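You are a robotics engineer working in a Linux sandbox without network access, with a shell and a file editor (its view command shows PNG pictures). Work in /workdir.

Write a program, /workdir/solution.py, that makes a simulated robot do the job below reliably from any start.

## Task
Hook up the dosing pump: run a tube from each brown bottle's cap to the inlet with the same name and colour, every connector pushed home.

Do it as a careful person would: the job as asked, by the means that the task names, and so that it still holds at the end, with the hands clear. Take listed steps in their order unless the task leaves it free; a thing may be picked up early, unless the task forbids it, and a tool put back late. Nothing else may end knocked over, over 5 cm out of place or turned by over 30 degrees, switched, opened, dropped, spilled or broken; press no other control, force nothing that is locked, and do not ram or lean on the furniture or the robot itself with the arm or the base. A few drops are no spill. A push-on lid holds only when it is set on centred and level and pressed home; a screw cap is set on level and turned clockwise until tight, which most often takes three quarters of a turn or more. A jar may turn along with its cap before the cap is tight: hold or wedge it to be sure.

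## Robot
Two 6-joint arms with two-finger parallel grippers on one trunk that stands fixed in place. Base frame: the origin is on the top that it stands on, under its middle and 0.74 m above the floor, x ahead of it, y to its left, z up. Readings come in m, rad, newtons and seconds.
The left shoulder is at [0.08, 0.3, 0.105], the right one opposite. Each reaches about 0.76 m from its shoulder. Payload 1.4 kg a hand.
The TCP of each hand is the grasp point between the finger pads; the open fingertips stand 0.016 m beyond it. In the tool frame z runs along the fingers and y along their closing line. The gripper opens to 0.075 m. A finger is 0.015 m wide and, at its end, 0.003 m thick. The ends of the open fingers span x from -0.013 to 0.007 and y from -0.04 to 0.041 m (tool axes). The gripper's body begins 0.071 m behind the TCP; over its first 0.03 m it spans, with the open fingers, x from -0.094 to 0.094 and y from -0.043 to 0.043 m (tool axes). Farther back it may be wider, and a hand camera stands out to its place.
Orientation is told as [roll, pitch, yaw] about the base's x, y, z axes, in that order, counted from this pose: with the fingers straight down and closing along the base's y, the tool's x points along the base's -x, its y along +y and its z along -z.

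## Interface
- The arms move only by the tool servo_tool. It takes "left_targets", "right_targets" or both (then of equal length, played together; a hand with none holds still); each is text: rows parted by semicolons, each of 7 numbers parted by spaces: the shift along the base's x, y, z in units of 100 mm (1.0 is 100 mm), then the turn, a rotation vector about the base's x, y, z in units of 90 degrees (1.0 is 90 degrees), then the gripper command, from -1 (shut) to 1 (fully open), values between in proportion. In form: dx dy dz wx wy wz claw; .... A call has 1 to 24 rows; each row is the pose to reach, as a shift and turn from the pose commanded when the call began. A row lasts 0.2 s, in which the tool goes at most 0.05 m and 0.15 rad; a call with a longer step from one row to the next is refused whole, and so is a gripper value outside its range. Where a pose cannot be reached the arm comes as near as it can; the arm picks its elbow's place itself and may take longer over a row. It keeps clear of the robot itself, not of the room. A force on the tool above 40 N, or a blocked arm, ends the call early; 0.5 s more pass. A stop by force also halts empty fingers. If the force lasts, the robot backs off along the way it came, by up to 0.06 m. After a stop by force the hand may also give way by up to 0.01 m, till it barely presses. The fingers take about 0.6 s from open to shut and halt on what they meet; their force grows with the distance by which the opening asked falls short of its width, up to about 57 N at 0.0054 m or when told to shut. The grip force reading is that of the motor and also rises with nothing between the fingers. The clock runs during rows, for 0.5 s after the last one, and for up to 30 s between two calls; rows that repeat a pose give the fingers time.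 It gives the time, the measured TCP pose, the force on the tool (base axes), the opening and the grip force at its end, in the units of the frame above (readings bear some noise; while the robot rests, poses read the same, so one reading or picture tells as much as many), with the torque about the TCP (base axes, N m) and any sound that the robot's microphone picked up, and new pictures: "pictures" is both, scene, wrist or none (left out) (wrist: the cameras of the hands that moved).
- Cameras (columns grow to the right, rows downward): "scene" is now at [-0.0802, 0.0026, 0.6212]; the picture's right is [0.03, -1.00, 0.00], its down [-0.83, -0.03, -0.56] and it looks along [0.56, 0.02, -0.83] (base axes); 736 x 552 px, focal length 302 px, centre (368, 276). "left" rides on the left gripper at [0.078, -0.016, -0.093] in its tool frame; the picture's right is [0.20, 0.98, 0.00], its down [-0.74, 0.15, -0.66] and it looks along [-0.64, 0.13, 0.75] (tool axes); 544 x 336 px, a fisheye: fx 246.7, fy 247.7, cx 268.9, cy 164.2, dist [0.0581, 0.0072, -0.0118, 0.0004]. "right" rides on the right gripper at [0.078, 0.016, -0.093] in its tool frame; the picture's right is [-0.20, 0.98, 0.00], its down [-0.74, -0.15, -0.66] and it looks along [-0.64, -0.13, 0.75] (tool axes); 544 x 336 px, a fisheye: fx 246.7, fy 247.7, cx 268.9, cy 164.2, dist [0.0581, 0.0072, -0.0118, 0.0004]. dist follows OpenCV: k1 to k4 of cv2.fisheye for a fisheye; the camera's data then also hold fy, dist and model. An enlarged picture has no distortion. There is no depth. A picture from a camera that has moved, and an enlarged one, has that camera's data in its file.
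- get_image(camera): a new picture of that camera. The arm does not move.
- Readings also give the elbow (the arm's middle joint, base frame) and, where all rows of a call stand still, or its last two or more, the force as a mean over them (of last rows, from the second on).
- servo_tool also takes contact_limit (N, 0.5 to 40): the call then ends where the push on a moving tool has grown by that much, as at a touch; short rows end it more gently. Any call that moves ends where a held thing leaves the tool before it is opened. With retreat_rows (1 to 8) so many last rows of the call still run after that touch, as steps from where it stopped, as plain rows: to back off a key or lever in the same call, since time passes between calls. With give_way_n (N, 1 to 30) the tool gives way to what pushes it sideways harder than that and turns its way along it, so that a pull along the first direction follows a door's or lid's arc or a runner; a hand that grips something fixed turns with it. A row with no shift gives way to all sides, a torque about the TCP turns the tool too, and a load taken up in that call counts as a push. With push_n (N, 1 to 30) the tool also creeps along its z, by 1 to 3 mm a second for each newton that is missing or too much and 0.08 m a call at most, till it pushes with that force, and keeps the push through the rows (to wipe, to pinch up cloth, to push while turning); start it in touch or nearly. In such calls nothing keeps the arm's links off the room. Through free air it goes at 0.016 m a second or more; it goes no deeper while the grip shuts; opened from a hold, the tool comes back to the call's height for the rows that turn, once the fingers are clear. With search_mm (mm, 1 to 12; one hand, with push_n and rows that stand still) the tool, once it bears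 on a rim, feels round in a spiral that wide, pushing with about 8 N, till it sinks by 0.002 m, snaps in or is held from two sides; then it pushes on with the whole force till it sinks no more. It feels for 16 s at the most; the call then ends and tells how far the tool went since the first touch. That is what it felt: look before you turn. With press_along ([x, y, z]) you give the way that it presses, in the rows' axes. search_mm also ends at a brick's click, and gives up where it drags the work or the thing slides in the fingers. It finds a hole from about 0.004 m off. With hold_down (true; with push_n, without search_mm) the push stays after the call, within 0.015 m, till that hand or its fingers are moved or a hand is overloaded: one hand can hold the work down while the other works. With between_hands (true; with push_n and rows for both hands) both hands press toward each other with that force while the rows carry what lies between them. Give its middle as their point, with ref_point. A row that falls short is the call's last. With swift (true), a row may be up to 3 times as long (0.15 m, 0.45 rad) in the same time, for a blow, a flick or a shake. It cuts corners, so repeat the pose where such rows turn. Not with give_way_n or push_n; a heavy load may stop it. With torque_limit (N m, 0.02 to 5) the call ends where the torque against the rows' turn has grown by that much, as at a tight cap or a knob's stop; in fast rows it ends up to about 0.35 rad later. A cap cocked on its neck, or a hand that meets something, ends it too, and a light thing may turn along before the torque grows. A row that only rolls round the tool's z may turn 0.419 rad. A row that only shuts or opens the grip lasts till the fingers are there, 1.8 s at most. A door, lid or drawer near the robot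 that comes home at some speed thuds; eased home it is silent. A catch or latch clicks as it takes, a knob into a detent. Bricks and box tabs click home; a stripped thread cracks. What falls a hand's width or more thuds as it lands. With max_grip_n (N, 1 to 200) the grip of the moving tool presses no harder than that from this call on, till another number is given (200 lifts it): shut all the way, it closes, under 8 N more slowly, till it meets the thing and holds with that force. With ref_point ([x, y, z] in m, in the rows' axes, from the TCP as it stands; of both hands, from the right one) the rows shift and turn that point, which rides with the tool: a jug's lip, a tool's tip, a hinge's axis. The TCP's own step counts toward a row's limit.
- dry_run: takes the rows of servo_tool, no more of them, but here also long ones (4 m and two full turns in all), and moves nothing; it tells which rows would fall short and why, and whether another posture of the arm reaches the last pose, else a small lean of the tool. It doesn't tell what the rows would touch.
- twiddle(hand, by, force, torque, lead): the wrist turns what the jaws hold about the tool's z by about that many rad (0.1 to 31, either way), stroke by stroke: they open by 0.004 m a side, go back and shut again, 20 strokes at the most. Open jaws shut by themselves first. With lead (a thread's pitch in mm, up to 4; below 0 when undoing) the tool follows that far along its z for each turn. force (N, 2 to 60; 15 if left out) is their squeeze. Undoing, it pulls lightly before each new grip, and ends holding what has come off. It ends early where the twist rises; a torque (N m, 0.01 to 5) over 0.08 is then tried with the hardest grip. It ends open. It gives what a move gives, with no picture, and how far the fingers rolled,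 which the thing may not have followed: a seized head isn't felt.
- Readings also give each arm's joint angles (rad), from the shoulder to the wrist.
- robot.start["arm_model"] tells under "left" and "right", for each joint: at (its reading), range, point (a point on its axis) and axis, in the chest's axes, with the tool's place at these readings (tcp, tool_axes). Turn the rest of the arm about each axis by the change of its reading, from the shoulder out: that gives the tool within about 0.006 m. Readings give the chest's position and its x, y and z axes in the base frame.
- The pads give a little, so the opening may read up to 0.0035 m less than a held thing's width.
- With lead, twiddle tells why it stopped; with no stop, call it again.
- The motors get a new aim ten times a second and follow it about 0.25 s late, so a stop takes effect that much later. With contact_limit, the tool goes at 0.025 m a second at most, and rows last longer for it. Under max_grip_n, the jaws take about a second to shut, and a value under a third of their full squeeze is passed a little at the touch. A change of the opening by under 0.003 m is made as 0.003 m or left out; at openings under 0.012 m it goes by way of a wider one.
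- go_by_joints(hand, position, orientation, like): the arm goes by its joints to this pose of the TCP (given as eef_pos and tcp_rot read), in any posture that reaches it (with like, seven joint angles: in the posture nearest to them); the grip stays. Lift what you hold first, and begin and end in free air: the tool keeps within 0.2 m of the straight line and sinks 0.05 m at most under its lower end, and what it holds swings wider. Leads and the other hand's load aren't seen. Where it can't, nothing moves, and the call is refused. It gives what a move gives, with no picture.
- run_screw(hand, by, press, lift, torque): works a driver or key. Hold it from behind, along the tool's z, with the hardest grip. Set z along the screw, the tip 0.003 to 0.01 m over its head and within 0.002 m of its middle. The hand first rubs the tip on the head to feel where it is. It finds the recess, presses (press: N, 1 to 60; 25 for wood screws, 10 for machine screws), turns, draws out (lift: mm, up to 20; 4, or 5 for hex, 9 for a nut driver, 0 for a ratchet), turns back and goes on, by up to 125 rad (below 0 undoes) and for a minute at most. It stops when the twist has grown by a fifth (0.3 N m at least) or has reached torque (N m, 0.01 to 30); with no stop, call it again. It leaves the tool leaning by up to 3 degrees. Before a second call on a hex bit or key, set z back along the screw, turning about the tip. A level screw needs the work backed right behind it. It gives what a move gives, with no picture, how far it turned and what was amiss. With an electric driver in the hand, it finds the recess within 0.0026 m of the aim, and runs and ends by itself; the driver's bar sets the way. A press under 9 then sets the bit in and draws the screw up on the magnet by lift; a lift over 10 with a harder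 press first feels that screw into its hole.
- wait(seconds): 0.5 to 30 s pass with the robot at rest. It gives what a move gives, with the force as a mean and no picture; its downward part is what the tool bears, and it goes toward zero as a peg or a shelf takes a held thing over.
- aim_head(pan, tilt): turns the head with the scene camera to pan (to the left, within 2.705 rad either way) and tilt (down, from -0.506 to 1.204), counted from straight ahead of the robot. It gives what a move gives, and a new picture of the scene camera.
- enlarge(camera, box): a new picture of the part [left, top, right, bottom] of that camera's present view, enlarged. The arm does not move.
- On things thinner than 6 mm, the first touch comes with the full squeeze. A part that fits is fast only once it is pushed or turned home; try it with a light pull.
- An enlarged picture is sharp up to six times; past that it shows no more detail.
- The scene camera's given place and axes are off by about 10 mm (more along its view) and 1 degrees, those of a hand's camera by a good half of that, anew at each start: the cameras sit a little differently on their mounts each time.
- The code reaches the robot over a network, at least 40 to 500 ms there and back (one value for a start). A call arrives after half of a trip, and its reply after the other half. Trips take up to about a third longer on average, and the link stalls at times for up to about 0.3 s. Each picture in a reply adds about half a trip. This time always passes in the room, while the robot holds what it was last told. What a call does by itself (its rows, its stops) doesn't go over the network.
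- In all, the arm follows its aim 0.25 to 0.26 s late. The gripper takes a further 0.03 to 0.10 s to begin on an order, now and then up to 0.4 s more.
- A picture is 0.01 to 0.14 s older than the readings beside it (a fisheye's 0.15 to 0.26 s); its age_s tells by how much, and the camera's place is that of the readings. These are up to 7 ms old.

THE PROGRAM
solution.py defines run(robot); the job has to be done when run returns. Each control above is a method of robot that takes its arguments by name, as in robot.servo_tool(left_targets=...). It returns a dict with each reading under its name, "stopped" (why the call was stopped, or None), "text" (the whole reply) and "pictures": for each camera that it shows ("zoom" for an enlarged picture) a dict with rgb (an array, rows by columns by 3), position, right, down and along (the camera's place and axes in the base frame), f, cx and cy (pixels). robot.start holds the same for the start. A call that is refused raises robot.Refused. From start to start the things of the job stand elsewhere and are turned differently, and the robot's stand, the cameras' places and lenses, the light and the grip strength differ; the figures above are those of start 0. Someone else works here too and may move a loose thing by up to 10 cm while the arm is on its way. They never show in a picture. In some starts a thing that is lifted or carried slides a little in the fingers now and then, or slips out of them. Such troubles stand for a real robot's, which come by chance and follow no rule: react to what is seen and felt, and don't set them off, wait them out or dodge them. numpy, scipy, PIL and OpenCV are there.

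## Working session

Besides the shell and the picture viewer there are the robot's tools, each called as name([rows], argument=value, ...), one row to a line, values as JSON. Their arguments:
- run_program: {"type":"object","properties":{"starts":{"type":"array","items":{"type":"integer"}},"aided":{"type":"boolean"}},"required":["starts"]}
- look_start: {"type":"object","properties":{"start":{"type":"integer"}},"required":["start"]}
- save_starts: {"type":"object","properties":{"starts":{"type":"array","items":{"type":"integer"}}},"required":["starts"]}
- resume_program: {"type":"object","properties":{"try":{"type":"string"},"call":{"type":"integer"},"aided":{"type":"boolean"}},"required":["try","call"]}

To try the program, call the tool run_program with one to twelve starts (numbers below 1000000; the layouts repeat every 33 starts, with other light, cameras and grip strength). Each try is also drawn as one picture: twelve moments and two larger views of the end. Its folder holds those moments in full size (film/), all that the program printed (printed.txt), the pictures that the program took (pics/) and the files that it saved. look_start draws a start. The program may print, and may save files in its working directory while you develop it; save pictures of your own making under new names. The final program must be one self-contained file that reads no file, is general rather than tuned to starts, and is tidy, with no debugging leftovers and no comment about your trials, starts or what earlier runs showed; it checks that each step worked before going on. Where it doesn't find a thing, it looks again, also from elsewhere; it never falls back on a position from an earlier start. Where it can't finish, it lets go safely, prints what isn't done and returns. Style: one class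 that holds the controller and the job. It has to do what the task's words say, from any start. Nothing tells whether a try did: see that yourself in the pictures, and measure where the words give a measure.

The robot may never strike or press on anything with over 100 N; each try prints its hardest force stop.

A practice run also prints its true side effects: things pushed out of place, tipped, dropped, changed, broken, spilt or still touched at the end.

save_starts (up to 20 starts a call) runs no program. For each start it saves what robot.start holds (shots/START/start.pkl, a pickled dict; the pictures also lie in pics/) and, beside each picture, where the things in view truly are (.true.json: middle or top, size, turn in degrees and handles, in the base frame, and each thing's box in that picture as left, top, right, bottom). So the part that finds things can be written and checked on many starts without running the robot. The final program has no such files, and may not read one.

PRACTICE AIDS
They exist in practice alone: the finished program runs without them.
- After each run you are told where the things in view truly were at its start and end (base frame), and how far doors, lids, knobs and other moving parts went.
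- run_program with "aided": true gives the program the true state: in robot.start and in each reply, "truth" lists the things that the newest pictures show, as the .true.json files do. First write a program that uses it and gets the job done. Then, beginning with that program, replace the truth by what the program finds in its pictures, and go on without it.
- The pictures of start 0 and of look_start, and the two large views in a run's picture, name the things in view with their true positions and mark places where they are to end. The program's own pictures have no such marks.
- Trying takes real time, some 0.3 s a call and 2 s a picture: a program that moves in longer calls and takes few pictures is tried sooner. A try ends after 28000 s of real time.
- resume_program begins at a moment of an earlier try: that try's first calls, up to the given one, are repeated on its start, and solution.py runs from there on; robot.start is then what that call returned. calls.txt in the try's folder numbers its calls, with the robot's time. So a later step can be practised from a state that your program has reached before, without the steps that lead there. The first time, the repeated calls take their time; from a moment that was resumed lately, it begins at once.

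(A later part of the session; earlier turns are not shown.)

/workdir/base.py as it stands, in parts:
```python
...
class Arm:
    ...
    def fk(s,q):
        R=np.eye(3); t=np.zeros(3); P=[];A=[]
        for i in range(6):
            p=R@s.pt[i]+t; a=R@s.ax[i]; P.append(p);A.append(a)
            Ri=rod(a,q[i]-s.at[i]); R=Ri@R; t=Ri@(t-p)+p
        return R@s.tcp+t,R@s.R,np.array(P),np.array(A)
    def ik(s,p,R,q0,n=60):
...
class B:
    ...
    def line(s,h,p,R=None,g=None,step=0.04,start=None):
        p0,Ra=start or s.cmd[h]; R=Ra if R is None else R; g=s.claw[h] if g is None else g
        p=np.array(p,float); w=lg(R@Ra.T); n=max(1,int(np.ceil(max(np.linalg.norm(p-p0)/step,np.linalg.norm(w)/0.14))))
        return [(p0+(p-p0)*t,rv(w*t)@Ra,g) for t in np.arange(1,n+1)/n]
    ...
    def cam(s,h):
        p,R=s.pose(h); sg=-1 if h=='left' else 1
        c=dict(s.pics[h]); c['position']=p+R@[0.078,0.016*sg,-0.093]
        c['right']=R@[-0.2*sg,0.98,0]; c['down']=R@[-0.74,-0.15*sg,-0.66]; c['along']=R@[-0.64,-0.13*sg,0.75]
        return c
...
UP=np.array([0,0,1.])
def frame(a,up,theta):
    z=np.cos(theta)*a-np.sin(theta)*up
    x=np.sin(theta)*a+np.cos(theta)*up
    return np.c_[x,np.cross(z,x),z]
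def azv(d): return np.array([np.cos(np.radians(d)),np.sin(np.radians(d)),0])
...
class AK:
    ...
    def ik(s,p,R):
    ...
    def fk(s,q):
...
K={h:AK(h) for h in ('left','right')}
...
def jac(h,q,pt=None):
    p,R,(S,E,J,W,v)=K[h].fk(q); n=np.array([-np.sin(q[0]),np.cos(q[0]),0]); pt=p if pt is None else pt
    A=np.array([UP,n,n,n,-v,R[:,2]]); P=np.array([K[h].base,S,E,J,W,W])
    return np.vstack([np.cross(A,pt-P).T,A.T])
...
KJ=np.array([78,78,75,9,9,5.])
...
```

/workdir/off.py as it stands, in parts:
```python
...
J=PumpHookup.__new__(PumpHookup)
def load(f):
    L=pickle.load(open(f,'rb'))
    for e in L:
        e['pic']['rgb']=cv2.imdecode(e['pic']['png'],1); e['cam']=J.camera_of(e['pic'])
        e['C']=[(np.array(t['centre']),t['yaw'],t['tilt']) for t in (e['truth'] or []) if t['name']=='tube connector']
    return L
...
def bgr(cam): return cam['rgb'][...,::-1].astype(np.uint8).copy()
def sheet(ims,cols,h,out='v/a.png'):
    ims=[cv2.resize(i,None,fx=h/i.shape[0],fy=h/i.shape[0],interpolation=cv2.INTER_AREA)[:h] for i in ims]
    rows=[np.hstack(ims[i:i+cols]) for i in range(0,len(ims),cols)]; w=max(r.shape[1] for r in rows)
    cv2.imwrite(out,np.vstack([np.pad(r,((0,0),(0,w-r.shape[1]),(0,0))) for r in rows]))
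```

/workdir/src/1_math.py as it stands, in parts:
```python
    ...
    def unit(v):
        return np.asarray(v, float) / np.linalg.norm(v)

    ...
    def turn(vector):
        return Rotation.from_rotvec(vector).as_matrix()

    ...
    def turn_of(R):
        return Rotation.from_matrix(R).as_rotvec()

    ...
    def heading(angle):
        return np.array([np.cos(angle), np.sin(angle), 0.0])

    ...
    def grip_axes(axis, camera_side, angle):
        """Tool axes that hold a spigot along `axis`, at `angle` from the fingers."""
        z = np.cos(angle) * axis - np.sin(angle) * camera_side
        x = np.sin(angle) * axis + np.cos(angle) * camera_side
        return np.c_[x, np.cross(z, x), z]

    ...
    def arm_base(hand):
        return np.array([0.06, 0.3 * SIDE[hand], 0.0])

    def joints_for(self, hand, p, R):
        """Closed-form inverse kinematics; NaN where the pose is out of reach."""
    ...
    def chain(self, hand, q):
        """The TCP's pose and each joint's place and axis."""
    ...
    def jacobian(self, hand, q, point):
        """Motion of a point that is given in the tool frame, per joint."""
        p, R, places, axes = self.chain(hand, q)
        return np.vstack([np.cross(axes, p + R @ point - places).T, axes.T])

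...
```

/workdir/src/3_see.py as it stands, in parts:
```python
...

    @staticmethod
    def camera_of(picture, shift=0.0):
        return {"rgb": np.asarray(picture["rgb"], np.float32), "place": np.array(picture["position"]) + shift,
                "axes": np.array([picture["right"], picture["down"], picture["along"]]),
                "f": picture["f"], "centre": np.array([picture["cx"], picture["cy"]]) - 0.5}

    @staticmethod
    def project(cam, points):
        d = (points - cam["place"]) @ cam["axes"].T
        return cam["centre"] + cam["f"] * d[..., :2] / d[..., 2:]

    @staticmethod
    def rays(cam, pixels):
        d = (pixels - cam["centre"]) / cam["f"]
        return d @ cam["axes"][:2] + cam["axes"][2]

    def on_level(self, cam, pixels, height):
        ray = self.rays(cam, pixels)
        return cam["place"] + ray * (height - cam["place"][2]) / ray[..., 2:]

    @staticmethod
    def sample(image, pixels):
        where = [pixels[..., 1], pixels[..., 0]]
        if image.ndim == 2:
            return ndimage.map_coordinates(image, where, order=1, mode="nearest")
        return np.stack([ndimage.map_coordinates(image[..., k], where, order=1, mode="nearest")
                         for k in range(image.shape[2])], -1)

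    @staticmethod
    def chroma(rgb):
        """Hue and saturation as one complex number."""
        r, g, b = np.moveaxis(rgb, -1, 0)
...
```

View /workdir/runs/032_start0/film.png

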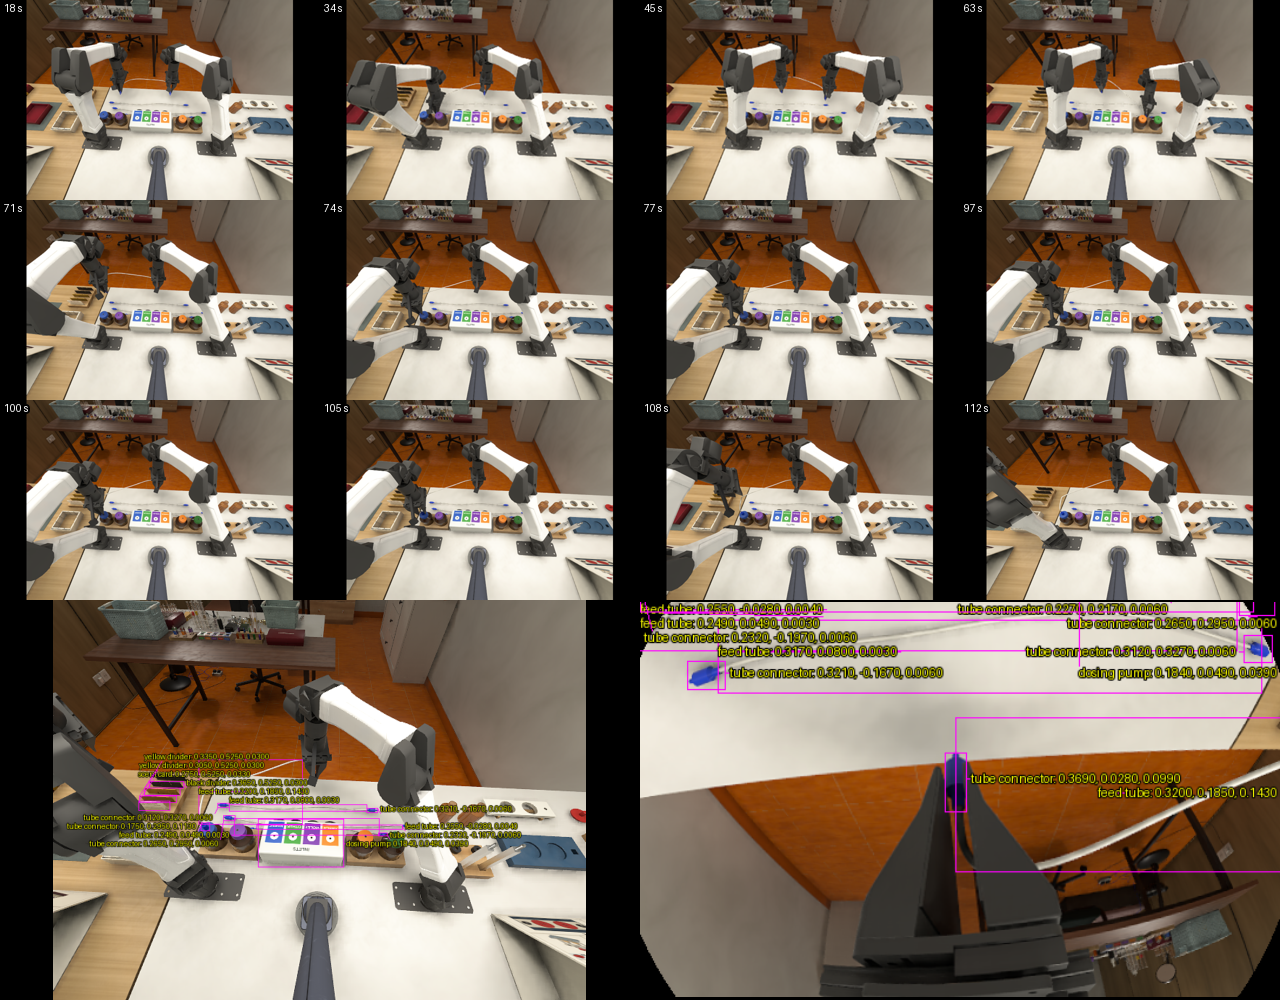

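```bash
cd /workdir && ls runs/032_start0/pics/*.png | xargs -n1 basename | tr '\n' ' '; echo; ls runs/031_start0/pics/*.png | xargs -n1 basename | tr '\n' ' '; echo; cut -c1-200 runs/031_start0/printed.txt; sed -n 46,75p runs/032_start0/calls.txt | cut -c1-160; cat t1.py
```

```text
062_scene.png 063_left.png 063_scene.png 064_left.png 064_scene.png 065_zoom.png 066_left.png 066_scene.png 067_zoom.png 068_left.png 068_scene.png 069_zoom.png 070_scene.png 071_scene.png 072_zoom.png 073_scene.png 074_scene.png 075_scene.png 076_scene.png 077_scene.png 078_scene.png 079_zoom.png 080_scene.png 081_zoom.png 082_left.png 082_scene.png 083_left.png 083_scene.png 084_scene.png 085_scene.png 
015_left.png 015_right.png 015_scene.png 016_left.png 016_right.png 016_scene.png 017_zoom.png 019_left.png 019_scene.png 022_left.png 022_scene.png 024_scene.png 025_scene.png 026_scene.png 027_scene.png 028_scene.png 030_left.png 030_scene.png 031_zoom.png 033_left.png 033_right.png 033_scene.png 034_zoom.png 036_right.png 036_scene.png 039_right.png 039_scene.png 041_scene.png 042_scene.png 043_scene.png 044_scene.png 045_scene.png 047_right.png 047_scene.png 048_zoom.png 
STOPPED stopped in row 5 (left hand): the force on the tool changed by as much as was asked; the c
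touch tip [276.8 255.1   4.3] rot [-0.3 -0.9 -0. ] F [-0.4, -0.3, -0.1] true [289. 261.  10.] 62 ["stopped in row 5 (left hand): the force on the tool changed by as much as was asked; the commanded po
STOPPED stopped in row 5 (left hand): the force on the tool changed by as much as was asked; the c
wall tip [220.8 253.2  13.9] rot [-0.4 -3.9 -0. ] F [-0.8, -0.6, -0.1] true [233. 260.  19.] 59 ["stopped in row 5 (left hand): the force on the tool changed by as much as was asked; the commanded pos
 left t 29.3 p [0.2361 0.2536 0.0359] err mm [0.1 0.3 0.2] deg [0.  0.  0.1] F [-0.8, -0.8, -1.0] w 0.011 6.1 q [ 0.21 -0.18  2.34  0.92  1.58  0.22] []
0 pull 3 tip [216.9 252.9  17.2] rot [ 0.1  0.7 -0.1] F [2.7, 0.8, -0.2] true [232. 260.  21.] 55 []
0 pull 5 tip [205.  253.7  20.6] rot [ 0.1  2.9 -0.1] F [5.9, -0.7, 0.3] true [227. 261.  21.] 28 []
0.15 pull 5 tip [203.8 254.2  20.1] rot [ 0.5 -0.5 -0.1] F [4.9, 0.5, -1.5] true [227. 261.  20.] 29 []
0.3 pull 5 tip [202.8 254.7  19.9] rot [ 0.7 -0.3 -0.2] F [4.3, -0.2, -2.0] true [227. 261.  18.] 31 []
0.45 pull 5 tip [201.9 255.   20.8] rot [ 1.  -0.3 -0.6] F [2.8, 0.1, -1.4] true [227. 261.  17.] 31 []
off tip [257.3 252.7  47. ] rot [-0.2  1.1 -0.2] F [1.6, -1.1, 0.6] true [279. 258.  48.] 7 []
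STOPPED stopped in row 4 (right hand): the force on the tool changed by as much as was asked; the 
touch tip [ 276.5 -156.     4.2] rot [ 0.5 -0.9  0.4] F [-0.3, -0.1, 0.0] true [ 288. -156.    9.] 64 ["stopped in row 4 (right hand): the force on the tool changed by as much as was asked; the comman
STOPPED stopped in row 5 (right hand): the force on the tool changed by as much as was asked; the 
wall tip [ 223.1 -152.6   18. ] rot [ 0.5 -2.7 -0.1] F [-0.5, -0.8, -0.9] true [ 233. -152.   23.] 62 ["stopped in row 5 (right hand): the force on the tool changed by as much as was asked; the comman
 right t 54.4 p [ 0.2383 -0.1522  0.0393] err mm [-0.4  0.6 -0.2] deg [-0.1  0.1  0.1] F [-1.1, 0.0, -0.2] w 0.011 5.8 q [0.6  0.   2.16 0.94 1.59 0.6 ] []
0 pull 3 tip [ 219.1 -153.1   21. ] rot [ 0.1  0.6 -0.1] F [1.1, -1.0, -0.3] true [ 233. -152.   24.] 57 []
0 pull 5 tip [ 206.8 -154.5   25.2] rot [-0.1  3.4  0. ] F [4.1, 0.0, 0.2] true [ 228. -153.   23.] 32 []
0.15 pull 5 tip [ 205.6 -154.2   25.4] rot [-0.5 -0.2 -0.2] F [4.0, -0.8, 0.7] true [ 228. -153.   21.] 33 []
0.3 pull 5 tip [ 204.5 -154.4   27.3] rot [-0.7 -0.1  0.1] F [3.7, -0.3, 1.1] true [ 228. -153.   19.] 33 []
0.45 pull 5 tip [ 203.7 -154.5   29.1] rot [-0.5 -0.2  0.2] F [4.1, 0.0, 0.5] true [ 228. -153.   17.] 34 []
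off tip [ 261.  -153.1   48.3] rot [ 0.2  1.7 -0. ] F [0.5, 0.6, -0.5] true [ 283. -152.   46.] 11 []
46 67.8 s servo_tool
47 69.6 s servo_tool
48 70.9 s servo_tool
49 72.0 s servo_tool
50 73.0 s servo_tool
51 73.3 s enlarge
52 74.2 s servo_tool
53 74.5 s enlarge
54 75.4 s servo_tool
55 75.6 s enlarge
56 76.5 s servo_tool
57 93.8 s servo_tool
58 94.0 s enlarge
59 95.7 s servo_tool
60 97.3 s servo_tool
61 98.8 s servo_tool
62 100.3 s servo_tool
63 101.8 s servo_tool
64 103.3 s servo_tool
65 103.5 s enlarge
66 105.2 s servo_tool
67 105.4 s enlarge
68 106.3 s servo_tool
69 107.7 s servo_tool
70 109.2 s servo_tool
71 112.0 s servo_tool
from off import *
ims=[]
for f in sorted(glob.glob('runs/034*/log.pkl')):
    L=load(f); C=L[0]['C']; print(f)
    for e in L:
        if e['tag']!='sz': continue
        cam=e['cam']; im=bgr(cam); t=time.time()
        for s in J.sockets_in(cam,0.09):
            p=J.on_level(cam,s['pixel'],SOCKET_HEIGHT[s['kind']]); print('   ',s['kind'],(p*1e3).round(),round(np.degrees(s['hue'])),round(s['score'],2),end=';')
            cv2.circle(im,tuple(s['pixel'].astype(int).tolist()),12,(0,255,255),1)
        print()
        for c in J.lying_connectors(cam,0.006,0.0005):
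            T=min(C,key=lambda t:np.linalg.norm(t[0]-c['middle'])); yaw=np.degrees(np.arctan2(c['axis'][1],c['axis'][0]))
            print('      ',(c['middle']*1e3).round(),((c['middle']-T[0])*1e3).round(1)[:2],round((yaw-T[1]+90+180)%360-180),round(c['fit'],2),end=';'); draw(im,cam,c['middle'],c['axis'])
        print(round(time.time()-t,1)); ims.append(im)
sheet(ims,3,480)
```

```bash
cd /workdir && grep -l dry_run e*.py p*.py runs/*/solution.py | head -20; for r in $(grep -l dry_run runs/*/solution.py); do d=$(dirname $r); echo $d; head -c 1800 $d/printed.txt; done | cut -c1-330 | head -60; cat feas6.py
```

```text
e11.py
e4.py
runs/004_start0/solution.py
runs/011_start0/solution.py
runs/012_start0/solution.py
runs/027_start0/solution.py
runs/004_start0
dict_keys(['stopped', 'text', 'time', 'left_eef_pos', 'left_tcp_rot', 'left_wrist_force', 'left_wrist_torque', 'left_width', 'left_finger_force', 'left_joint angles', 'left_elbow', 'right_eef_pos', 'right_tcp_rot', 'right_wrist_force', 'right_wrist_torque', 'right_width', 'right_finger_force', 'right_joint angles', 'right_elbow'
[{"name": "feed tube", "centre": [0.398, 0.099, 0.003], "corners": [[0.388, 0.328, 0.006], [0.41, -0.131, 0.006], [0.41, -0.131, 0.006], [0.388, 0.328, 0.006]], "top_z": 0.006}, {"name": "tube connector", "centre": [0.41, -0.148, 0.006], "size": [0.012, 0.012, 0.036], "yaw": 3.0, "tilt": 90, "foot_top_z": [-0.002, 0.014]}, {"nam
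Traceback (most recent call last):
  File "solution.py", line 208, in run
    b.send({h:jpath(b,h,[([0.33,-sg*0.22,0.16],frame(-UP,azv(-sg*120),th))]),o:jpath(b,o,[([0.3,sg*0.55,0.15],rv([0,0,sg*0.8])@R0)])})
                                                                               ~~~~~^^^^^^^^^^^^^^^^^^^^^^^^^^^^^^^^^^^^^^^^^^^^^^^^
  File "solution.py", line 163, in jpath
    q=K[h].ik(np.array(p),R); assert K[h].margin(q)>0,(h,p,q)
                                     ^^^^^^^^^^^^^^^^
AssertionError: ('right', [0.3, -0.55, 0.15], array([-0.8051,  0.4877,  1.1153,  1.5386,  0.    , -0.0051]))
runs/012_start0
runs/027_start0
marine cap
 5   6b  6b  6b 12b OK  OK  OK  24b 18b OK  OK  OK  OK  OK  OK  12b  6b  0b  6b
10   6b  0b  0b  6b 12b 18b OK  12b  0b 12b OK  OK  OK  18b 12b  6b  0b  0b  0b
15   0b  0b  0b  6b  6b 12b 18b  0b -6b  6b OK  24b 18b 12b  6b  6b  0b  0b  . 
left hand would fall short: row 4, 5, 6, 7, 8 (row 4: the arm would meet the robot's body; short by 0.008 m and 0.035 rad; no clear posture reaches the last pose from here)
20   .   0b  0b  0b  6b  6b 12b -6b -6b  0b 18b 18b 12b  6b  6b  6b  0b  .   . 
25   .   .   0b  0b  6b  6b 12b -6b -6b -6b 18b 12b 12b  6b  6b  6b  .   .   . 
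30   .   .   .   0b  6b  6b -6b -6b -6b -6b 12b 12b  6b  6b  6b  0b  .   .   . 
35   .   .   .   .   0b  6b -6b -6b -6b -6b  6b  6b  6b  0b  0b  .   .   .   . 
violet cap
15  24b OK  OK  OK  18b 12b OK  OK  OK  OK  OK  24b 24b OK  OK  OK  OK   .   . 
25  18b 18b 18b  0b -6b -6b  6b 24b 18b 18b 18b 18b 24b OK  OK   .   .   .   . 
amber in
15  OK  OK  OK  OK  OK  OK  OK  OK  OK  OK  OK  OK  OK  OK   .   .   .   .   . 
25  OK  OK  OK  OK  OK  OK  OK  OK  24b 24b OK  OK  OK   .   .   .   .   .   . 
marine in
15   .   .   .   .   .   .   .   .  OK  OK  OK  OK  OK  OK  OK  OK  OK  OK  OK 
25   .   .   .   .   .   .   .   .  OK  OK  OK  OK  OK  OK  OK  OK  OK  OK  OK 
violet in
15   .   .   .   .   .  OK  OK  OK  OK  OK  OK  OK  OK  OK  OK  OK  OK  OK  OK 
25   .   .   .   .   .   .  OK  OK  OK  24b 24b OK  OK  OK  OK  OK  OK  OK  OK 
citrus cap
15   .   .  OK  OK  OK  OK  OK  OK  OK  OK  OK  OK  OK  24b 18b OK  OK  OK  OK 
25   .   .   .   .  OK  OK  OK  OK  24b 24b 24b OK  OK   0b -6b  6b 12b 24b 24b
     90 100 110 120 130 140 150 160 170 180 190 200 210 220 230 240 250 260 270 
exec(open('base.py').read())
import sys
def runs(l):
    o=[];
    for a in l:
        if o and a-o[-1][1]==10: o[-1][1]=a
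        else: o.append([a,a])
    return ' '.join('%d..%d'%tuple(x) for x in o)
for X in (float(sys.argv[1]),):
  S={'marine cap':(X,0.295,0.104),'violet cap':(X,0.215,0.104),'marine in':(X,0.124,0.078),'citrus in':(X,0.074,0.078),'violet in':(X,0.024,0.078),'amber in':(X,-0.026,0.078),'amber cap':(X,-0.115,0.104),'citrus cap':(X,-0.195,0.104)}
  for thd in (55,45,38,30,20,10,0,-15,-40):
    th=np.radians(thd); a=np.array([np.sin(th),0,np.cos(th)]); tipv=np.array([-0.002,0,0.010])+a*0.017
    print('theta',thd)
    for n,p in S.items():
      o=[]
      for h in K:
        ok=[]; lds=[]
        for az in range(-180,180,10):
            R=frame(-UP,azv(az),th); p1=np.array(p)-UP*0.008-R@tipv
            q=K[h].ik(p1,R); q2=K[h].ik(p1+UP*0.025,R)
            if min(K[h].margin(q),K[h].margin(q2))<0.05: continue
            qc=q+jac(h,q,p1+R@tipv)[:3].T@(-UP*27)/KJ
            if K[h].margin(qc)<0.03: continue
            ld=np.linalg.norm(K[h].fk(qc)[0]-p1)
            if ld>0.105: continue
            lds.append(ld)
            P,r=balls(h,q); far=np.linalg.norm(P-p,axis=-1)>0.04
            if (room_d(P,X)-r)[far].min()<0.003: continue
            ok.append(az)
        o.append(runs(ok)+(' (%.0f)'%(min(lds)*1e3) if ok else ''))
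      print('   %-11s L: %-35s R: %s'%(n,*o))
```

```bash
cd /workdir && grep -h STOP runs/*/printed.txt | sed 's/[0-9]\+/N/g' | sort | uniq -c | sort -rn | head -20; grep -h -o "stopped in row[^']*" runs/*/printed.txt | sed 's/[0-9]\+/N/g' | cut -c1-260| sort | uniq -c | sort -rn | head; python3 -c "
import pickle
s=pickle.load(open('shots/3/start.pkl','rb')); print(s.keys()); print({k:(v if k!='rgb' else v.shape) for k,v in s['pictures']['left'].items()})
from off import *
L=load('runs/034_start5/log.pkl')
for e in L: print(e['tag'],e['h'],e['pic']['rgb'].shape,round(e['pic']['f']),end='; ')
"
```

```text
     13 STOPPED stopped in row N (left hand): the force on the tool changed by as much as was asked; the c
     12 STOPPED stopped in row N (right hand): the force on the tool changed by as much as was asked; the 
      3 STOPPED stopped in row N (right hand): the force on the tool changed by as much as was asked; the commanded pose now lies on the row's line, as far along as the tool got
      1 STOPPED stopped in row N (left hand): the force on the tool changed by as much as was asked; the commanded pose now lies on the row's line, as far along as the tool got
      1 STOPPED stopped in row N (left hand): it sank and bears again, or is held from two sides; the comm
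      1 STOP stopped in row N (right hand): the held thing left the tool; the commanded pose is now the measured 
     13 stopped in row N (left hand): the force on the tool changed by as much as was asked; the c
     12 stopped in row N (right hand): the force on the tool changed by as much as was asked; the 
     10 stopped in row N (right hand): the force on the tool changed by as much as was asked; the commanded pose now lies on the row
      8 stopped in row N (left hand): the force on the tool changed by as much as was asked; the commanded pose now lies on the row
      6 stopped in row N (right hand): the arm was blocked; the commanded pose is now the measured one
      2 stopped in row N (left hand): it sank and bears again, or is held from two sides; the commanded pose is now the measured one
      1 stopped in row N (right hand): the held thing left the tool; the commanded pose is now the measured one
      1 stopped in row N (right hand): the held thing left the tool; the commanded pose is now the measured 
      1 stopped in row N (left hand): it sank and bears again, or is held from two sides; the comm
dict_keys(['stopped', 'text', 'time', 'left_eef_pos', 'left_tcp_rot', 'left_wrist_force', 'left_wrist_torque', 'left_width', 'left_finger_force', 'left_joint angles', 'left_elbow', 'right_eef_pos', 'right_tcp_rot', 'right_wrist_force', 'right_wrist_torque', 'right_width', 'right_finger_force', 'right_joint angles', 'right_elbow', 'chest position', 'chest axes', 'head pan, tilt', 'pictures', 'arm_model'])
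{'position': array([0.3183, 0.2805, 0.225 ]), 'right': array([-0.2064,  0.9785,  0.0023]), 'down': array([0.7599, 0.1587, 0.6304]), 'along': array([ 0.6164,  0.1318, -0.7763]), 'f': 246.7, 'cx': 268.9, 'cy': 164.2, 'fy': 247.7, 'dist': array([ 0.0581,  0.0072, -0.0118,  0.0004]), 'model': 'fisheye', 'age_s': 0.25, 'rgb': (336, 544, 3)}
scene scene (552, 736, 3) 289; sz scene (552, 736, 3) 850; sz scene (552, 736, 3) 850; open left (544, 544, 3) 589; open right (544, 544, 3) 588; pre left (544, 544, 3) 978; pre right (544, 544, 3) 977; down left (544, 544, 3) 1452; shut left (544, 544, 3) 1452; down right (544, 544, 3) 1452; shut right (544, 544, 3) 1452; held left (544, 544, 3) 1452; held right (544, 544, 3) 1452; 
```

```bash
cd /workdir && cat runs/027_start0/solution.py | sed -n '/^def run/,$p'; sed -n '/^def tbl/,/^def run/p' runs/027_start0/solution.py; tail -30 runs/027_start0/solution.py | head -5; python3 - <<'E'
from off import *
exec(open('base.py').read())
rng=np.random.default_rng(0); w=0
for h in HANDS:
  for i in range(200):
    q=rng.uniform([-1.5,-0.6,0.8,-0.5,-1,-1.8],[1.5,1,2.3,1.5,1,1.8])
    p,R=J.chain(h,q)[:2]; p2,R2,_=K[h].fk(q)
    w=max(w,np.abs(p-p2).max(),np.abs(R-R2).max()*0.1)
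    if (p-R@TCP_OFFSET-J.arm_base(h))@J.heading(q[0])>0.03: w=max(w,np.abs(J.joints_for(h,p,R)-q).max()*0.1)
    w=max(w,np.abs(J.jacobian(h,q,np.array([0.01,0,0.02]))-jac(h,q,p+R@[0.01,0,0.02])).max())
print(w)
E
```

```text
def run(robot):
    b=B(robot); X=0.175
    S=[('left','marine cap',(X,0.295,0.104)),('left','violet cap',(X,0.215,0.104)),('left','amber in',(X,-0.026,0.078)),('right','marine in',(X,0.124,0.078)),('right','violet in',(X,0.024,0.078)),('right','citrus cap',(X,-0.195,0.104))]
    for h,n,p in S:
      o='right' if h=='left' else 'left'; sg=1 if h=='left' else -1
      b.send({h:jpath(b,h,[([0.3,sg*0.2,0.14],frame(-UP,azv(180),0.5))]),o:jpath(b,o,[park(o)])})
      print(n)
      for thd in ((5,10,15,20,25,30,35) if n=='marine cap' else (15,25)):
        th=np.radians(thd); a=np.array([np.sin(th),0,np.cos(th)]); tipv=np.array([-0.003,0,0.011])+a*0.018; line=''
        for az in range(90,280,10):
            R=frame(-UP,azv(az),th); p1=np.array(p)-UP*0.008-R@tipv
            q=K[h].ik(p1,R); qs=K[h].ik(p1+UP*0.025,R); dq=jac(h,q,p1+R@tipv)[:3].T@(-UP)/KJ
            if K[h].margin(q)<0.0 or K[h].margin(qs)<-0.1: line+='  . '; continue
            q0=K[h].ik(*b.cmd[h]); Q=np.r_[q0+(q-q0)*np.linspace(0,1,4)[1:,None],[q+dq*F for F in (6,12,18,24,30)]]
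            Ps,Rs,_=K[h].fk(Q); p0,Ra=b.cmd[h]
            t=robot.dry_run(**{h+'_targets':rows(p0,Ra,[(a_,c,1) for a_,c in zip(Ps,Rs)])})['text']
            import re
            m=re.search(r'row (\d+)',t) if 'short' in t else None
            bad=[int(x) for x in re.findall(r'\d+',t.split('(')[0])] if 'short' in t else []
            bad=[x for x in bad if x>=3]
            line+=('%3d'%((min(bad)-4)*6) +('b' if 'body' in t else 'j') if bad else ' OK ')
            if az==180 and thd==20: print(t)
        print('%2d'%thd,line)
    print('   ',''.join('%3d '%a for a in range(90,280,10)))
        brief(b,h,tipv,'F%d'%F)
        snapped|='snap' in r['text']
    return snapped
def park(h):
    sg=1 if h=='left' else -1
0.00014061270384632674
```

```bash
cd /workdir && cat > t5.py <<'E'
exec(open('base.py').read())
T=open('runs/027_start0/printed.txt').read().split('\n')
S={'marine cap':('left',(0.175,0.295,0.104)),'violet cap':('left',(0.175,0.215,0.104)),'amber in':('left',(0.175,-0.026,0.078)),'citrus cap':('right',(0.175,-0.195,0.104))}
D=[];n=None
for l in T:
    if l[:1].isalpha() and len(l)<14: n=l.strip(); continue
    if n not in S or not l[:2].strip().isdigit(): continue
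    h,p=S[n]; th=np.radians(int(l[:2])); a=np.array([np.sin(th),0,np.cos(th)]); tipv=np.array([-0.003,0,0.011])+a*0.018
    for i,az in enumerate(range(90,280,10)):
        c=l[3+4*i:7+4*i].strip()
        if c=='.' or not c: continue
        bad=99 if c=='OK' else int(c[:-1])
        R=frame(-UP,azv(az),th); p1=np.array(p)-UP*0.008-R@tipv
        q=K[h].ik(p1,R); dq=jac(h,q,p1+R@tipv)[:3].T@(-UP)/KJ
        for F in (0,6,12,18,24,30):
            D.append((h,q+dq*F,F<=bad if c!='OK' else True,F<bad+6,n,int(l[:2]),az,F,bad))
def seg(P,a,b):
    t=np.clip((P-a)@(b-a)/((b-a)@(b-a)),0,1); return np.linalg.norm(P-a-t[:,None]*(b-a),axis=1)
# bad=(row-4)*6: row 3 -> -6 is F=0 failing, 0 -> F=6 failing
X=[]
for h,q,_,_,n,th,az,F,bad in D:
    ok=F<bad+6
    if F>bad+6: continue
    p,R,(Sh,E,J,W,v)=K[h].fk(q); cam=p+R@[0.086,(-1 if h=='left' else 1)*0.018,-0.103]
    X.append((ok,seg(cam[None],Sh,E)[0],seg(cam[None],K[h].base,K[h].base+UP*0.07)[0],np.linalg.norm(cam-Sh),cam[2],n,th,az,F))
for ok in (True,False):
    A=np.array([x[1:5] for x in X if x[0]==ok]); print(ok,len(A),np.percentile(A,[0,2,10,50,90,98,100],axis=0).T.round(3))
for x in X:
    if not x[0] and x[1]>0.075: print([round(float(v),3) for v in x[1:5]],x[5:])
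E
python3 t5.py | head -60
```

```text
True 733 [[0.044 0.05  0.059 0.119 0.246 0.341 0.356]
 [0.1   0.116 0.129 0.164 0.29  0.401 0.429]
 [0.075 0.084 0.096 0.132 0.265 0.377 0.402]
 [0.094 0.118 0.143 0.184 0.208 0.22  0.22 ]]
False 127 [[0.026 0.038 0.045 0.094 0.154 0.183 0.285]
 [0.09  0.096 0.111 0.137 0.19  0.216 0.32 ]
 [0.068 0.071 0.081 0.108 0.16  0.185 0.3  ]
 [0.106 0.152 0.16  0.18  0.204 0.208 0.213]]
[0.149, 0.19, 0.16, 0.207] ('marine cap', 5, 90, 12)
[0.135, 0.181, 0.15, 0.208] ('marine cap', 5, 100, 12)
[0.119, 0.173, 0.141, 0.209] ('marine cap', 5, 110, 12)
[0.101, 0.16, 0.128, 0.205] ('marine cap', 5, 120, 18)
[0.14, 0.182, 0.152, 0.202] ('marine cap', 5, 240, 18)
[0.157, 0.196, 0.165, 0.207] ('marine cap', 5, 250, 12)
[0.173, 0.211, 0.18, 0.213] ('marine cap', 5, 260, 6)
[0.18, 0.213, 0.182, 0.205] ('marine cap', 5, 270, 12)
[0.153, 0.19, 0.159, 0.2] ('marine cap', 10, 90, 12)
[0.142, 0.184, 0.153, 0.206] ('marine cap', 10, 100, 6)
[0.126, 0.174, 0.143, 0.206] ('marine cap', 10, 110, 6)
[0.107, 0.16, 0.129, 0.203] ('marine cap', 10, 120, 12)
[0.087, 0.149, 0.118, 0.201] ('marine cap', 10, 130, 18)
[0.108, 0.157, 0.127, 0.196] ('marine cap', 10, 220, 24)
[0.127, 0.17, 0.139, 0.198] ('marine cap', 10, 230, 18)
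[0.145, 0.184, 0.153, 0.201] ('marine cap', 10, 240, 12)
[0.162, 0.199, 0.168, 0.205] ('marine cap', 10, 250, 6)
[0.175, 0.209, 0.178, 0.205] ('marine cap', 10, 260, 6)
[0.186, 0.219, 0.187, 0.204] ('marine cap', 10, 270, 6)
[0.159, 0.193, 0.162, 0.196] ('marine cap', 15, 90, 6)
[0.145, 0.182, 0.151, 0.197] ('marine cap', 15, 100, 6)
[0.129, 0.17, 0.139, 0.197] ('marine cap', 15, 110, 6)
[0.11, 0.156, 0.126, 0.195] ('marine cap', 15, 120, 12)
[0.092, 0.147, 0.117, 0.196] ('marine cap', 15, 130, 12)
[0.091, 0.145, 0.116, 0.192] ('marine cap', 15, 210, 24)
[0.111, 0.156, 0.126, 0.192] ('marine cap', 15, 220, 18)
[0.131, 0.169, 0.139, 0.194] ('marine cap', 15, 230, 12)
[0.146, 0.18, 0.15, 0.192] ('marine cap', 15, 240, 12)
[0.163, 0.196, 0.165, 0.196] ('marine cap', 15, 250, 6)
[0.175, 0.207, 0.176, 0.196] ('marine cap', 15, 260, 6)
[0.146, 0.179, 0.148, 0.187] ('marine cap', 20, 100, 6)
[0.131, 0.166, 0.136, 0.188] ('marine cap', 20, 110, 6)
[0.114, 0.154, 0.123, 0.188] ('marine cap', 20, 120, 6)
[0.094, 0.141, 0.112, 0.187] ('marine cap', 20, 130, 12)
[0.094, 0.141, 0.113, 0.185] ('marine cap', 20, 210, 18)
[0.114, 0.152, 0.123, 0.185] ('marine cap', 20, 220, 12)
[0.13, 0.164, 0.134, 0.184] ('marine cap', 20, 230, 12)
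[0.145, 0.177, 0.147, 0.183] ('marine cap', 20, 240, 12)
[0.162, 0.193, 0.162, 0.186] ('marine cap', 20, 250, 6)
[0.131, 0.163, 0.132, 0.177] ('marine cap', 25, 110, 6)
[0.114, 0.149, 0.119, 0.177] ('marine cap', 25, 120, 6)
[0.096, 0.135, 0.107, 0.176] ('marine cap', 25, 130, 12)
[0.077, 0.126, 0.099, 0.177] ('marine cap', 25, 140, 12)
[0.094, 0.134, 0.108, 0.174] ('marine cap', 25, 210, 18)
[0.113, 0.146, 0.118, 0.174] ('marine cap', 25, 220, 12)
[0.129, 0.159, 0.13, 0.174] ('marine cap', 25, 230, 12)
[0.144, 0.174, 0.144, 0.173] ('marine cap', 25, 240, 12)
[0.113, 0.145, 0.114, 0.166] ('marine cap', 30, 120, 6)
[0.097, 0.13, 0.102, 0.165] ('marine cap', 30, 130, 12)
[0.078, 0.118, 0.092, 0.166] ('marine cap', 30, 140, 12)
[0.076, 0.119, 0.099, 0.165] ('marine cap', 30, 200, 18)
[0.095, 0.127, 0.101, 0.164] ('marine cap', 30, 210, 12)
```

```bash
cd /workdir && cat > src/0_head.py <<'E'
"""Hooks up the dosing pump: one tube from each bottle's cap to the inlet of the same colour.

Each hand takes one end of a tube, swings the connector round in its fingers against a bottle rack
until the spigot points along the fingers, and pushes it into its socket until it snaps.
"""
import re

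import cv2
import numpy as np
from scipy import ndimage
from scipy.optimize import least_squares, linear_sum_assignment
from scipy.spatial import ConvexHull
from scipy.spatial.transform import Rotation

HANDS = ("left", "right")
SIDE = {"left": 1, "right": -1}
OTHER = {"left": "right", "right": "left"}
AHEAD, LEFT, UP = np.eye(3)
FLAT = np.array([1.0, 1.0, 0.0])
TCP = np.zeros(3)
FINGERS_DOWN = np.diag([-1.0, 1.0, -1.0])

# The arm: base yaw, shoulder, elbow, wrist pitch, wrist swing, roll.
SHOULDER = (0.02, 0.105)
UPPER_ARM, FOREARM, FOREARM_BEND, WRIST = 0.2641, 0.2522, 0.2402, 0.074
TCP_OFFSET = np.array([0.044, 0.0, 0.1663])
JOINT_LOW = np.array([-2.583, -1.536, 0.035, -1.536, -1.536, -2.059])
JOINT_HIGH = np.array([2.583, 2.059, 3.054, 1.536, 1.536, 2.059])
JOINT_MARGIN = 0.05
JOINT_STIFFNESS = np.array([78.0, 78.0, 75.0, 9.0, 9.0, 5.0])

# The hand in its tool frame; its shape as balls (x, y, z, radius), for a finger with y from its pad.
FULL_OPENING = 0.075
FINGER_APEX = np.array([-0.005, 0.0, 0.016])
FINGER_CORNER = np.array([0.007, 0.0, 0.016])
FINGER_BALLS = np.array([(-0.003, 0.0, 0.012, 0.004), (0.004, 0.003, 0.0, 0.004), (0.002, 0.005, -0.015, 0.006),
                         (0.0, 0.008, -0.032, 0.008), (-0.002, 0.013, -0.05, 0.011), (-0.016, 0.003, 0.0, 0.004),
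                         (-0.03, 0.005, -0.016, 0.006), (-0.046, 0.008, -0.035, 0.008),
                         (-0.066, 0.011, -0.052, 0.01), (-0.084, 0.013, -0.06, 0.011)])
BODY_BALLS = np.array([(x, y, -0.076, 0.013) for x in (-0.082, -0.056, -0.03, -0.003) for y in (-0.031, 0.031)]
                      + [(-0.044, 0.0, z, 0.031) for z in (-0.1, -0.13, -0.16)] + [(-0.082, 0.0, -0.097, 0.014)])
CAMERA_BALLS = np.array([(0.086, 0.018, -0.103, 0.019)] + [(x, 0.14 * x + 0.006, -0.112, 0.009)
                                                           for x in (0.0, 0.02, 0.04, 0.06)])

# A connector as (place along its axis, radius): spigot, barrel with taper, sleeve.
CONNECTOR = (((0.018, 0.00143), (0.017, 0.00193), (0.009, 0.00193)),
             ((0.009, 0.00594), (-0.008, 0.00594), (-0.011, 0.0032)),
             ((-0.011, 0.0032), (-0.018, 0.0028)))
SPIGOT_TIP, BARREL_FACE, BARREL_RADIUS = 0.018, 0.009, 0.006
TUBE_SPAN = 0.494
HOLE_RADIUS = 0.0024
SOCKET_HEIGHT = {"cap": 0.104, "inlet": 0.078}
RACK_HALF_DEPTH = 0.043

# The angle between the fingers and the spigot when a connector is taken from the table.
PICK_ANGLE = np.radians(62)


class PumpHookup:
    """The controller of both arms and the job that they do."""

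    def __init__(self, robot):
        self.robot = robot
        self.now = robot.start
        self.sounds = ""
        self.opening = dict.fromkeys(HANDS, FULL_OPENING)
        self.held = dict.fromkeys(HANDS)
        self.lens = {hand: np.zeros(3) for hand in HANDS}
        self.bias = {hand: np.zeros(3) for hand in HANDS}
        self.mount = {hand: self.in_tool_frame(self.camera_of(robot.start["pictures"][hand]), *self.pose(hand))
                      for hand in HANDS}
        self.head = None
        self.sockets, self.pairs, self.obstacles, self.lying = [], [], [], []
        self.lane = {}
        self.row = 0.0
        self.middle = 0.0

E
cat > src/2_move.py <<'E'
    # ---------------------------------------------------------------- moving

    def call(self, control, **arguments):
        reply = getattr(self.robot, control)(**arguments)
        if "left_eef_pos" in reply:
            self.now = reply
        self.sounds += " ".join(line for line in reply["text"].splitlines() if line.startswith("heard"))
        return reply

    def pose(self, hand):
        R = Rotation.from_euler("xyz", self.now[hand + "_tcp_rot"]).as_matrix() @ FINGERS_DOWN
        return np.array(self.now[hand + "_eef_pos"]), R

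    def where(self, hand, point=TCP):
        p, R = self.pose(hand)
        return p + R @ point

    def joints(self, hand):
        return self.joints_for(hand, *self.pose(hand))

    def force(self, hand):
        return np.array(self.now[hand + "_wrist_force"])

    def rows(self, hand, track):
        """The poses of a track as rows, counted from its first pose."""
        p0, R0 = track[0]
        claw = 2 * self.opening[hand] / FULL_OPENING - 1
        rows = (np.r_[(p - p0) * 10, self.turn_of(R @ R0.T) / (np.pi / 2), claw] for p, R in track[1:])
        return ";".join(" ".join(f"{x:.5f}" for x in row) for row in rows)

    def play(self, paths, pace=1.0, rest=0, **options):
        """Runs through joint waypoints; each path begins where its arm's command stands. Tells why it stopped."""
        tracks = {hand: [self.chain(hand, path[0])[:2]] for hand, path in paths.items()}
        for leg in range(max(map(len, paths.values())) - 1):
            ends = {hand: (path[min(leg, len(path) - 1)], path[min(leg + 1, len(path) - 1)])
                    for hand, path in paths.items()}
            count = 1
            for hand, (a, b) in ends.items():
                for q in np.linspace(a, b, 5):
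                    speed = self.jacobian(hand, q, TCP) @ (b - a) / pace
                    count = max(count, np.linalg.norm(speed[:3]) / 0.04, np.linalg.norm(speed[3:]) / 0.12)
            for hand, (a, b) in ends.items():
                tracks[hand] += [self.chain(hand, q)[:2] for q in np.linspace(a, b, int(np.ceil(count)) + 1)[1:]]
        for track in tracks.values():
            track += track[-1:] * rest
        for first in range(0, min(map(len, tracks.values())) - 1, 24):
            rows = {hand + "_targets": self.rows(hand, track[first:first + 25]) for hand, track in tracks.items()}
            stopped = self.call("servo_tool", **rows, **options)["stopped"]
            if stopped:
                return stopped
        return None

    def go(self, goals, **options):
        """Takes each hand from where it is through its joint waypoints."""
        return self.play({hand: [self.joints(hand), *path] for hand, path in goals.items()}, **options)

    def reach(self, hand, place, R, point=TCP):
        """Joints that bring a point of the tool to a place, with the hand leaning outward as far as it must."""
        across = self.unit(np.cross(place - self.arm_base(hand), UP))
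        for lean in np.arange(0, 1.9, 0.02):
            leaned = self.turn(lean * across) @ R
            q = self.joints_for(hand, place - leaned @ point, leaned)
            if q[3] < JOINT_HIGH[3] - JOINT_MARGIN:
                return np.clip(q, JOINT_LOW + JOINT_MARGIN, JOINT_HIGH - JOINT_MARGIN)
        raise RuntimeError(f"the {hand} hand cannot reach {place.round(2)}")

    def upright(self, hand, place, camera_side=None):
        """Joints for the fingers down at a place, with the camera toward the arm's base or as given."""
        if camera_side is None:
            camera_side = self.unit((self.arm_base(hand) - place) * FLAT)
        return self.reach(hand, place, self.grip_axes(-UP, camera_side, 0.0))

    def shift(self, hand, step, **options):
        p, R = self.pose(hand)
        return self.go({hand: [self.reach(hand, p + step * part, R) for part in (0.5, 1.0)]}, **options)

    def settle(self, hand, place, R, point=TCP, tolerance=0.001):
        """Goes to a pose and makes up for what the soft joints leave out."""
        for _ in range(4):
            stopped = self.go({hand: [self.reach(hand, place, R, point)]}, pace=0.5, rest=1)
            if stopped or np.linalg.norm(self.where(hand, point) - place) < tolerance:
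                break

    def grip(self, hand, opening, **options):
        self.opening[hand] = opening
        self.go({hand: []}, rest=3, **options)

    def holds(self, hand):
        """Whether the fingers still have a barrel between them."""
        if self.held[hand] and not 0.008 < self.now[hand + "_width"] < 0.0128:
            self.say(f"the {hand} hand has lost its connector")
            self.held[hand] = None
        return self.held[hand] is not None

    def rise(self, hands):
        """Takes these hands straight up to where they can travel."""
        low = {hand: self.pose(hand) for hand in hands if self.where(hand)[2] < 0.09}
        if low:
            self.go({hand: [self.reach(hand, p + UP * (0.1 - p[2]) * part, R) for part in (0.3, 1.0)]
                     for hand, (p, R) in low.items()})

    def park(self, hands):
        """Swings these hands out to the sides, clear of the work and of the head's view."""
        self.rise(hands)
        goals = {hand: [np.array([0.9 * SIDE[hand], -0.1, 1.5, 1.0, 0.0, 0.0])] for hand in hands}
        if any(np.abs(goals[hand][0] - self.joints(hand)).max() > 0.1 for hand in hands):
            self.go(goals)

    def standby(self, hand, beside):
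        """Joints for waiting in front of the bottles, a tube's slack away from the work at this y."""
        return self.upright(hand, np.array([self.row + 0.17, beside + 0.26 * SIDE[hand], 0.13]) + self.bias[hand])

    def clearance(self, hand, p, R, opening):
        """The least distance between the hand and what stands on the bench."""
        finger = FINGER_BALLS + [0, opening / 2, 0, 0]
        balls = np.vstack([finger, finger * [1, -1, 1, 1], BODY_BALLS, CAMERA_BALLS * [1, -SIDE[hand], 1, 1]])
        return (self.distance_to_obstacles(p + balls[:, :3] @ R.T) - balls[:, 3]).min()

    def distance_to_obstacles(self, points):
        distances = []
        for middle, along, half, radius, top in self.obstacles:
            local = np.abs((points - middle) @ np.c_[along, np.cross(UP, along)]) - half
            aside = np.linalg.norm(np.maximum(local, 0), axis=1) + np.minimum(local.max(1), 0) - radius
            gaps = np.c_[aside, points[:, 2] - top]
            distances.append(np.linalg.norm(np.maximum(gaps, 0), axis=1) + np.minimum(gaps.max(1), 0))
        return np.min(distances, 0)

    @staticmethod
    def say(message):
        print(message)

E
python3 - <<'E'
s=open('/workdir/src/3_see.py').read()
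s=s.replace('''    @staticmethod
    def project(cam, points):''','''    @staticmethod
    def in_tool_frame(cam, p, R):
        return dict(cam, place=R.T @ (cam["place"] - p), axes=cam["axes"] @ R)

    def zoom(self, name, cam, pixel, half):
        """An enlarged picture about a pixel, kept within the camera's view."""
        size = np.array(cam["rgb"].shape[1::-1])
        half = np.minimum(half, size / 2)
        pixel = np.clip(pixel, half, size - half)
        box = [int(x) for x in np.r_[pixel - half, pixel + half]]
        return self.call("enlarge", camera=name, box=box)["pictures"]["zoom"]

    def head_view(self, y):
        """The head's view of the bench about this y."""
        centre = np.array([self.row + 0.1, y, 0.03])
        half = 0.27 * self.head["f"] / np.linalg.norm(centre - self.head["place"])
        return self.camera_of(self.zoom("scene", self.head, self.project(self.head, centre), [half, 0.75 * half]))

    def hand_view(self, hand, place, span):
        """The hand camera's view of what lies within `span` of a place."""
        p, R = self.pose(hand)
        mount = self.mount[hand]
        d = mount["axes"] @ (R.T @ (place - p) - mount["place"] - self.lens[hand])
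        aside = np.hypot(d[0], d[1]) + 1e-9
        angle = np.arctan2(aside, d[2])
        pixel = mount["centre"] + mount["f"] * angle * (1 + 0.06 * angle**2) * d[:2] / aside
        half = max(45.0, mount["f"] * np.arctan(span / np.linalg.norm(d)))
        return self.camera_of(self.zoom(hand, mount, pixel, [half, half]), R @ self.lens[hand])

    @staticmethod
    def project(cam, points):''')
open('/workdir/src/3_see.py','w').write(s)
E
python3 - <<'E'
import sys; sys.path.insert(0,'/workdir')
import os; os.chdir('/workdir')
from off import *
ims=[]
for f in sorted(glob.glob('runs/034*/log.pkl'))[:2]:
    L=load(f)
    ims+=[bgr(e['cam']) for e in L if e['tag'] in('pre','held','open')]
sheet(ims,6,300)
E
```

```text
(no output)
```

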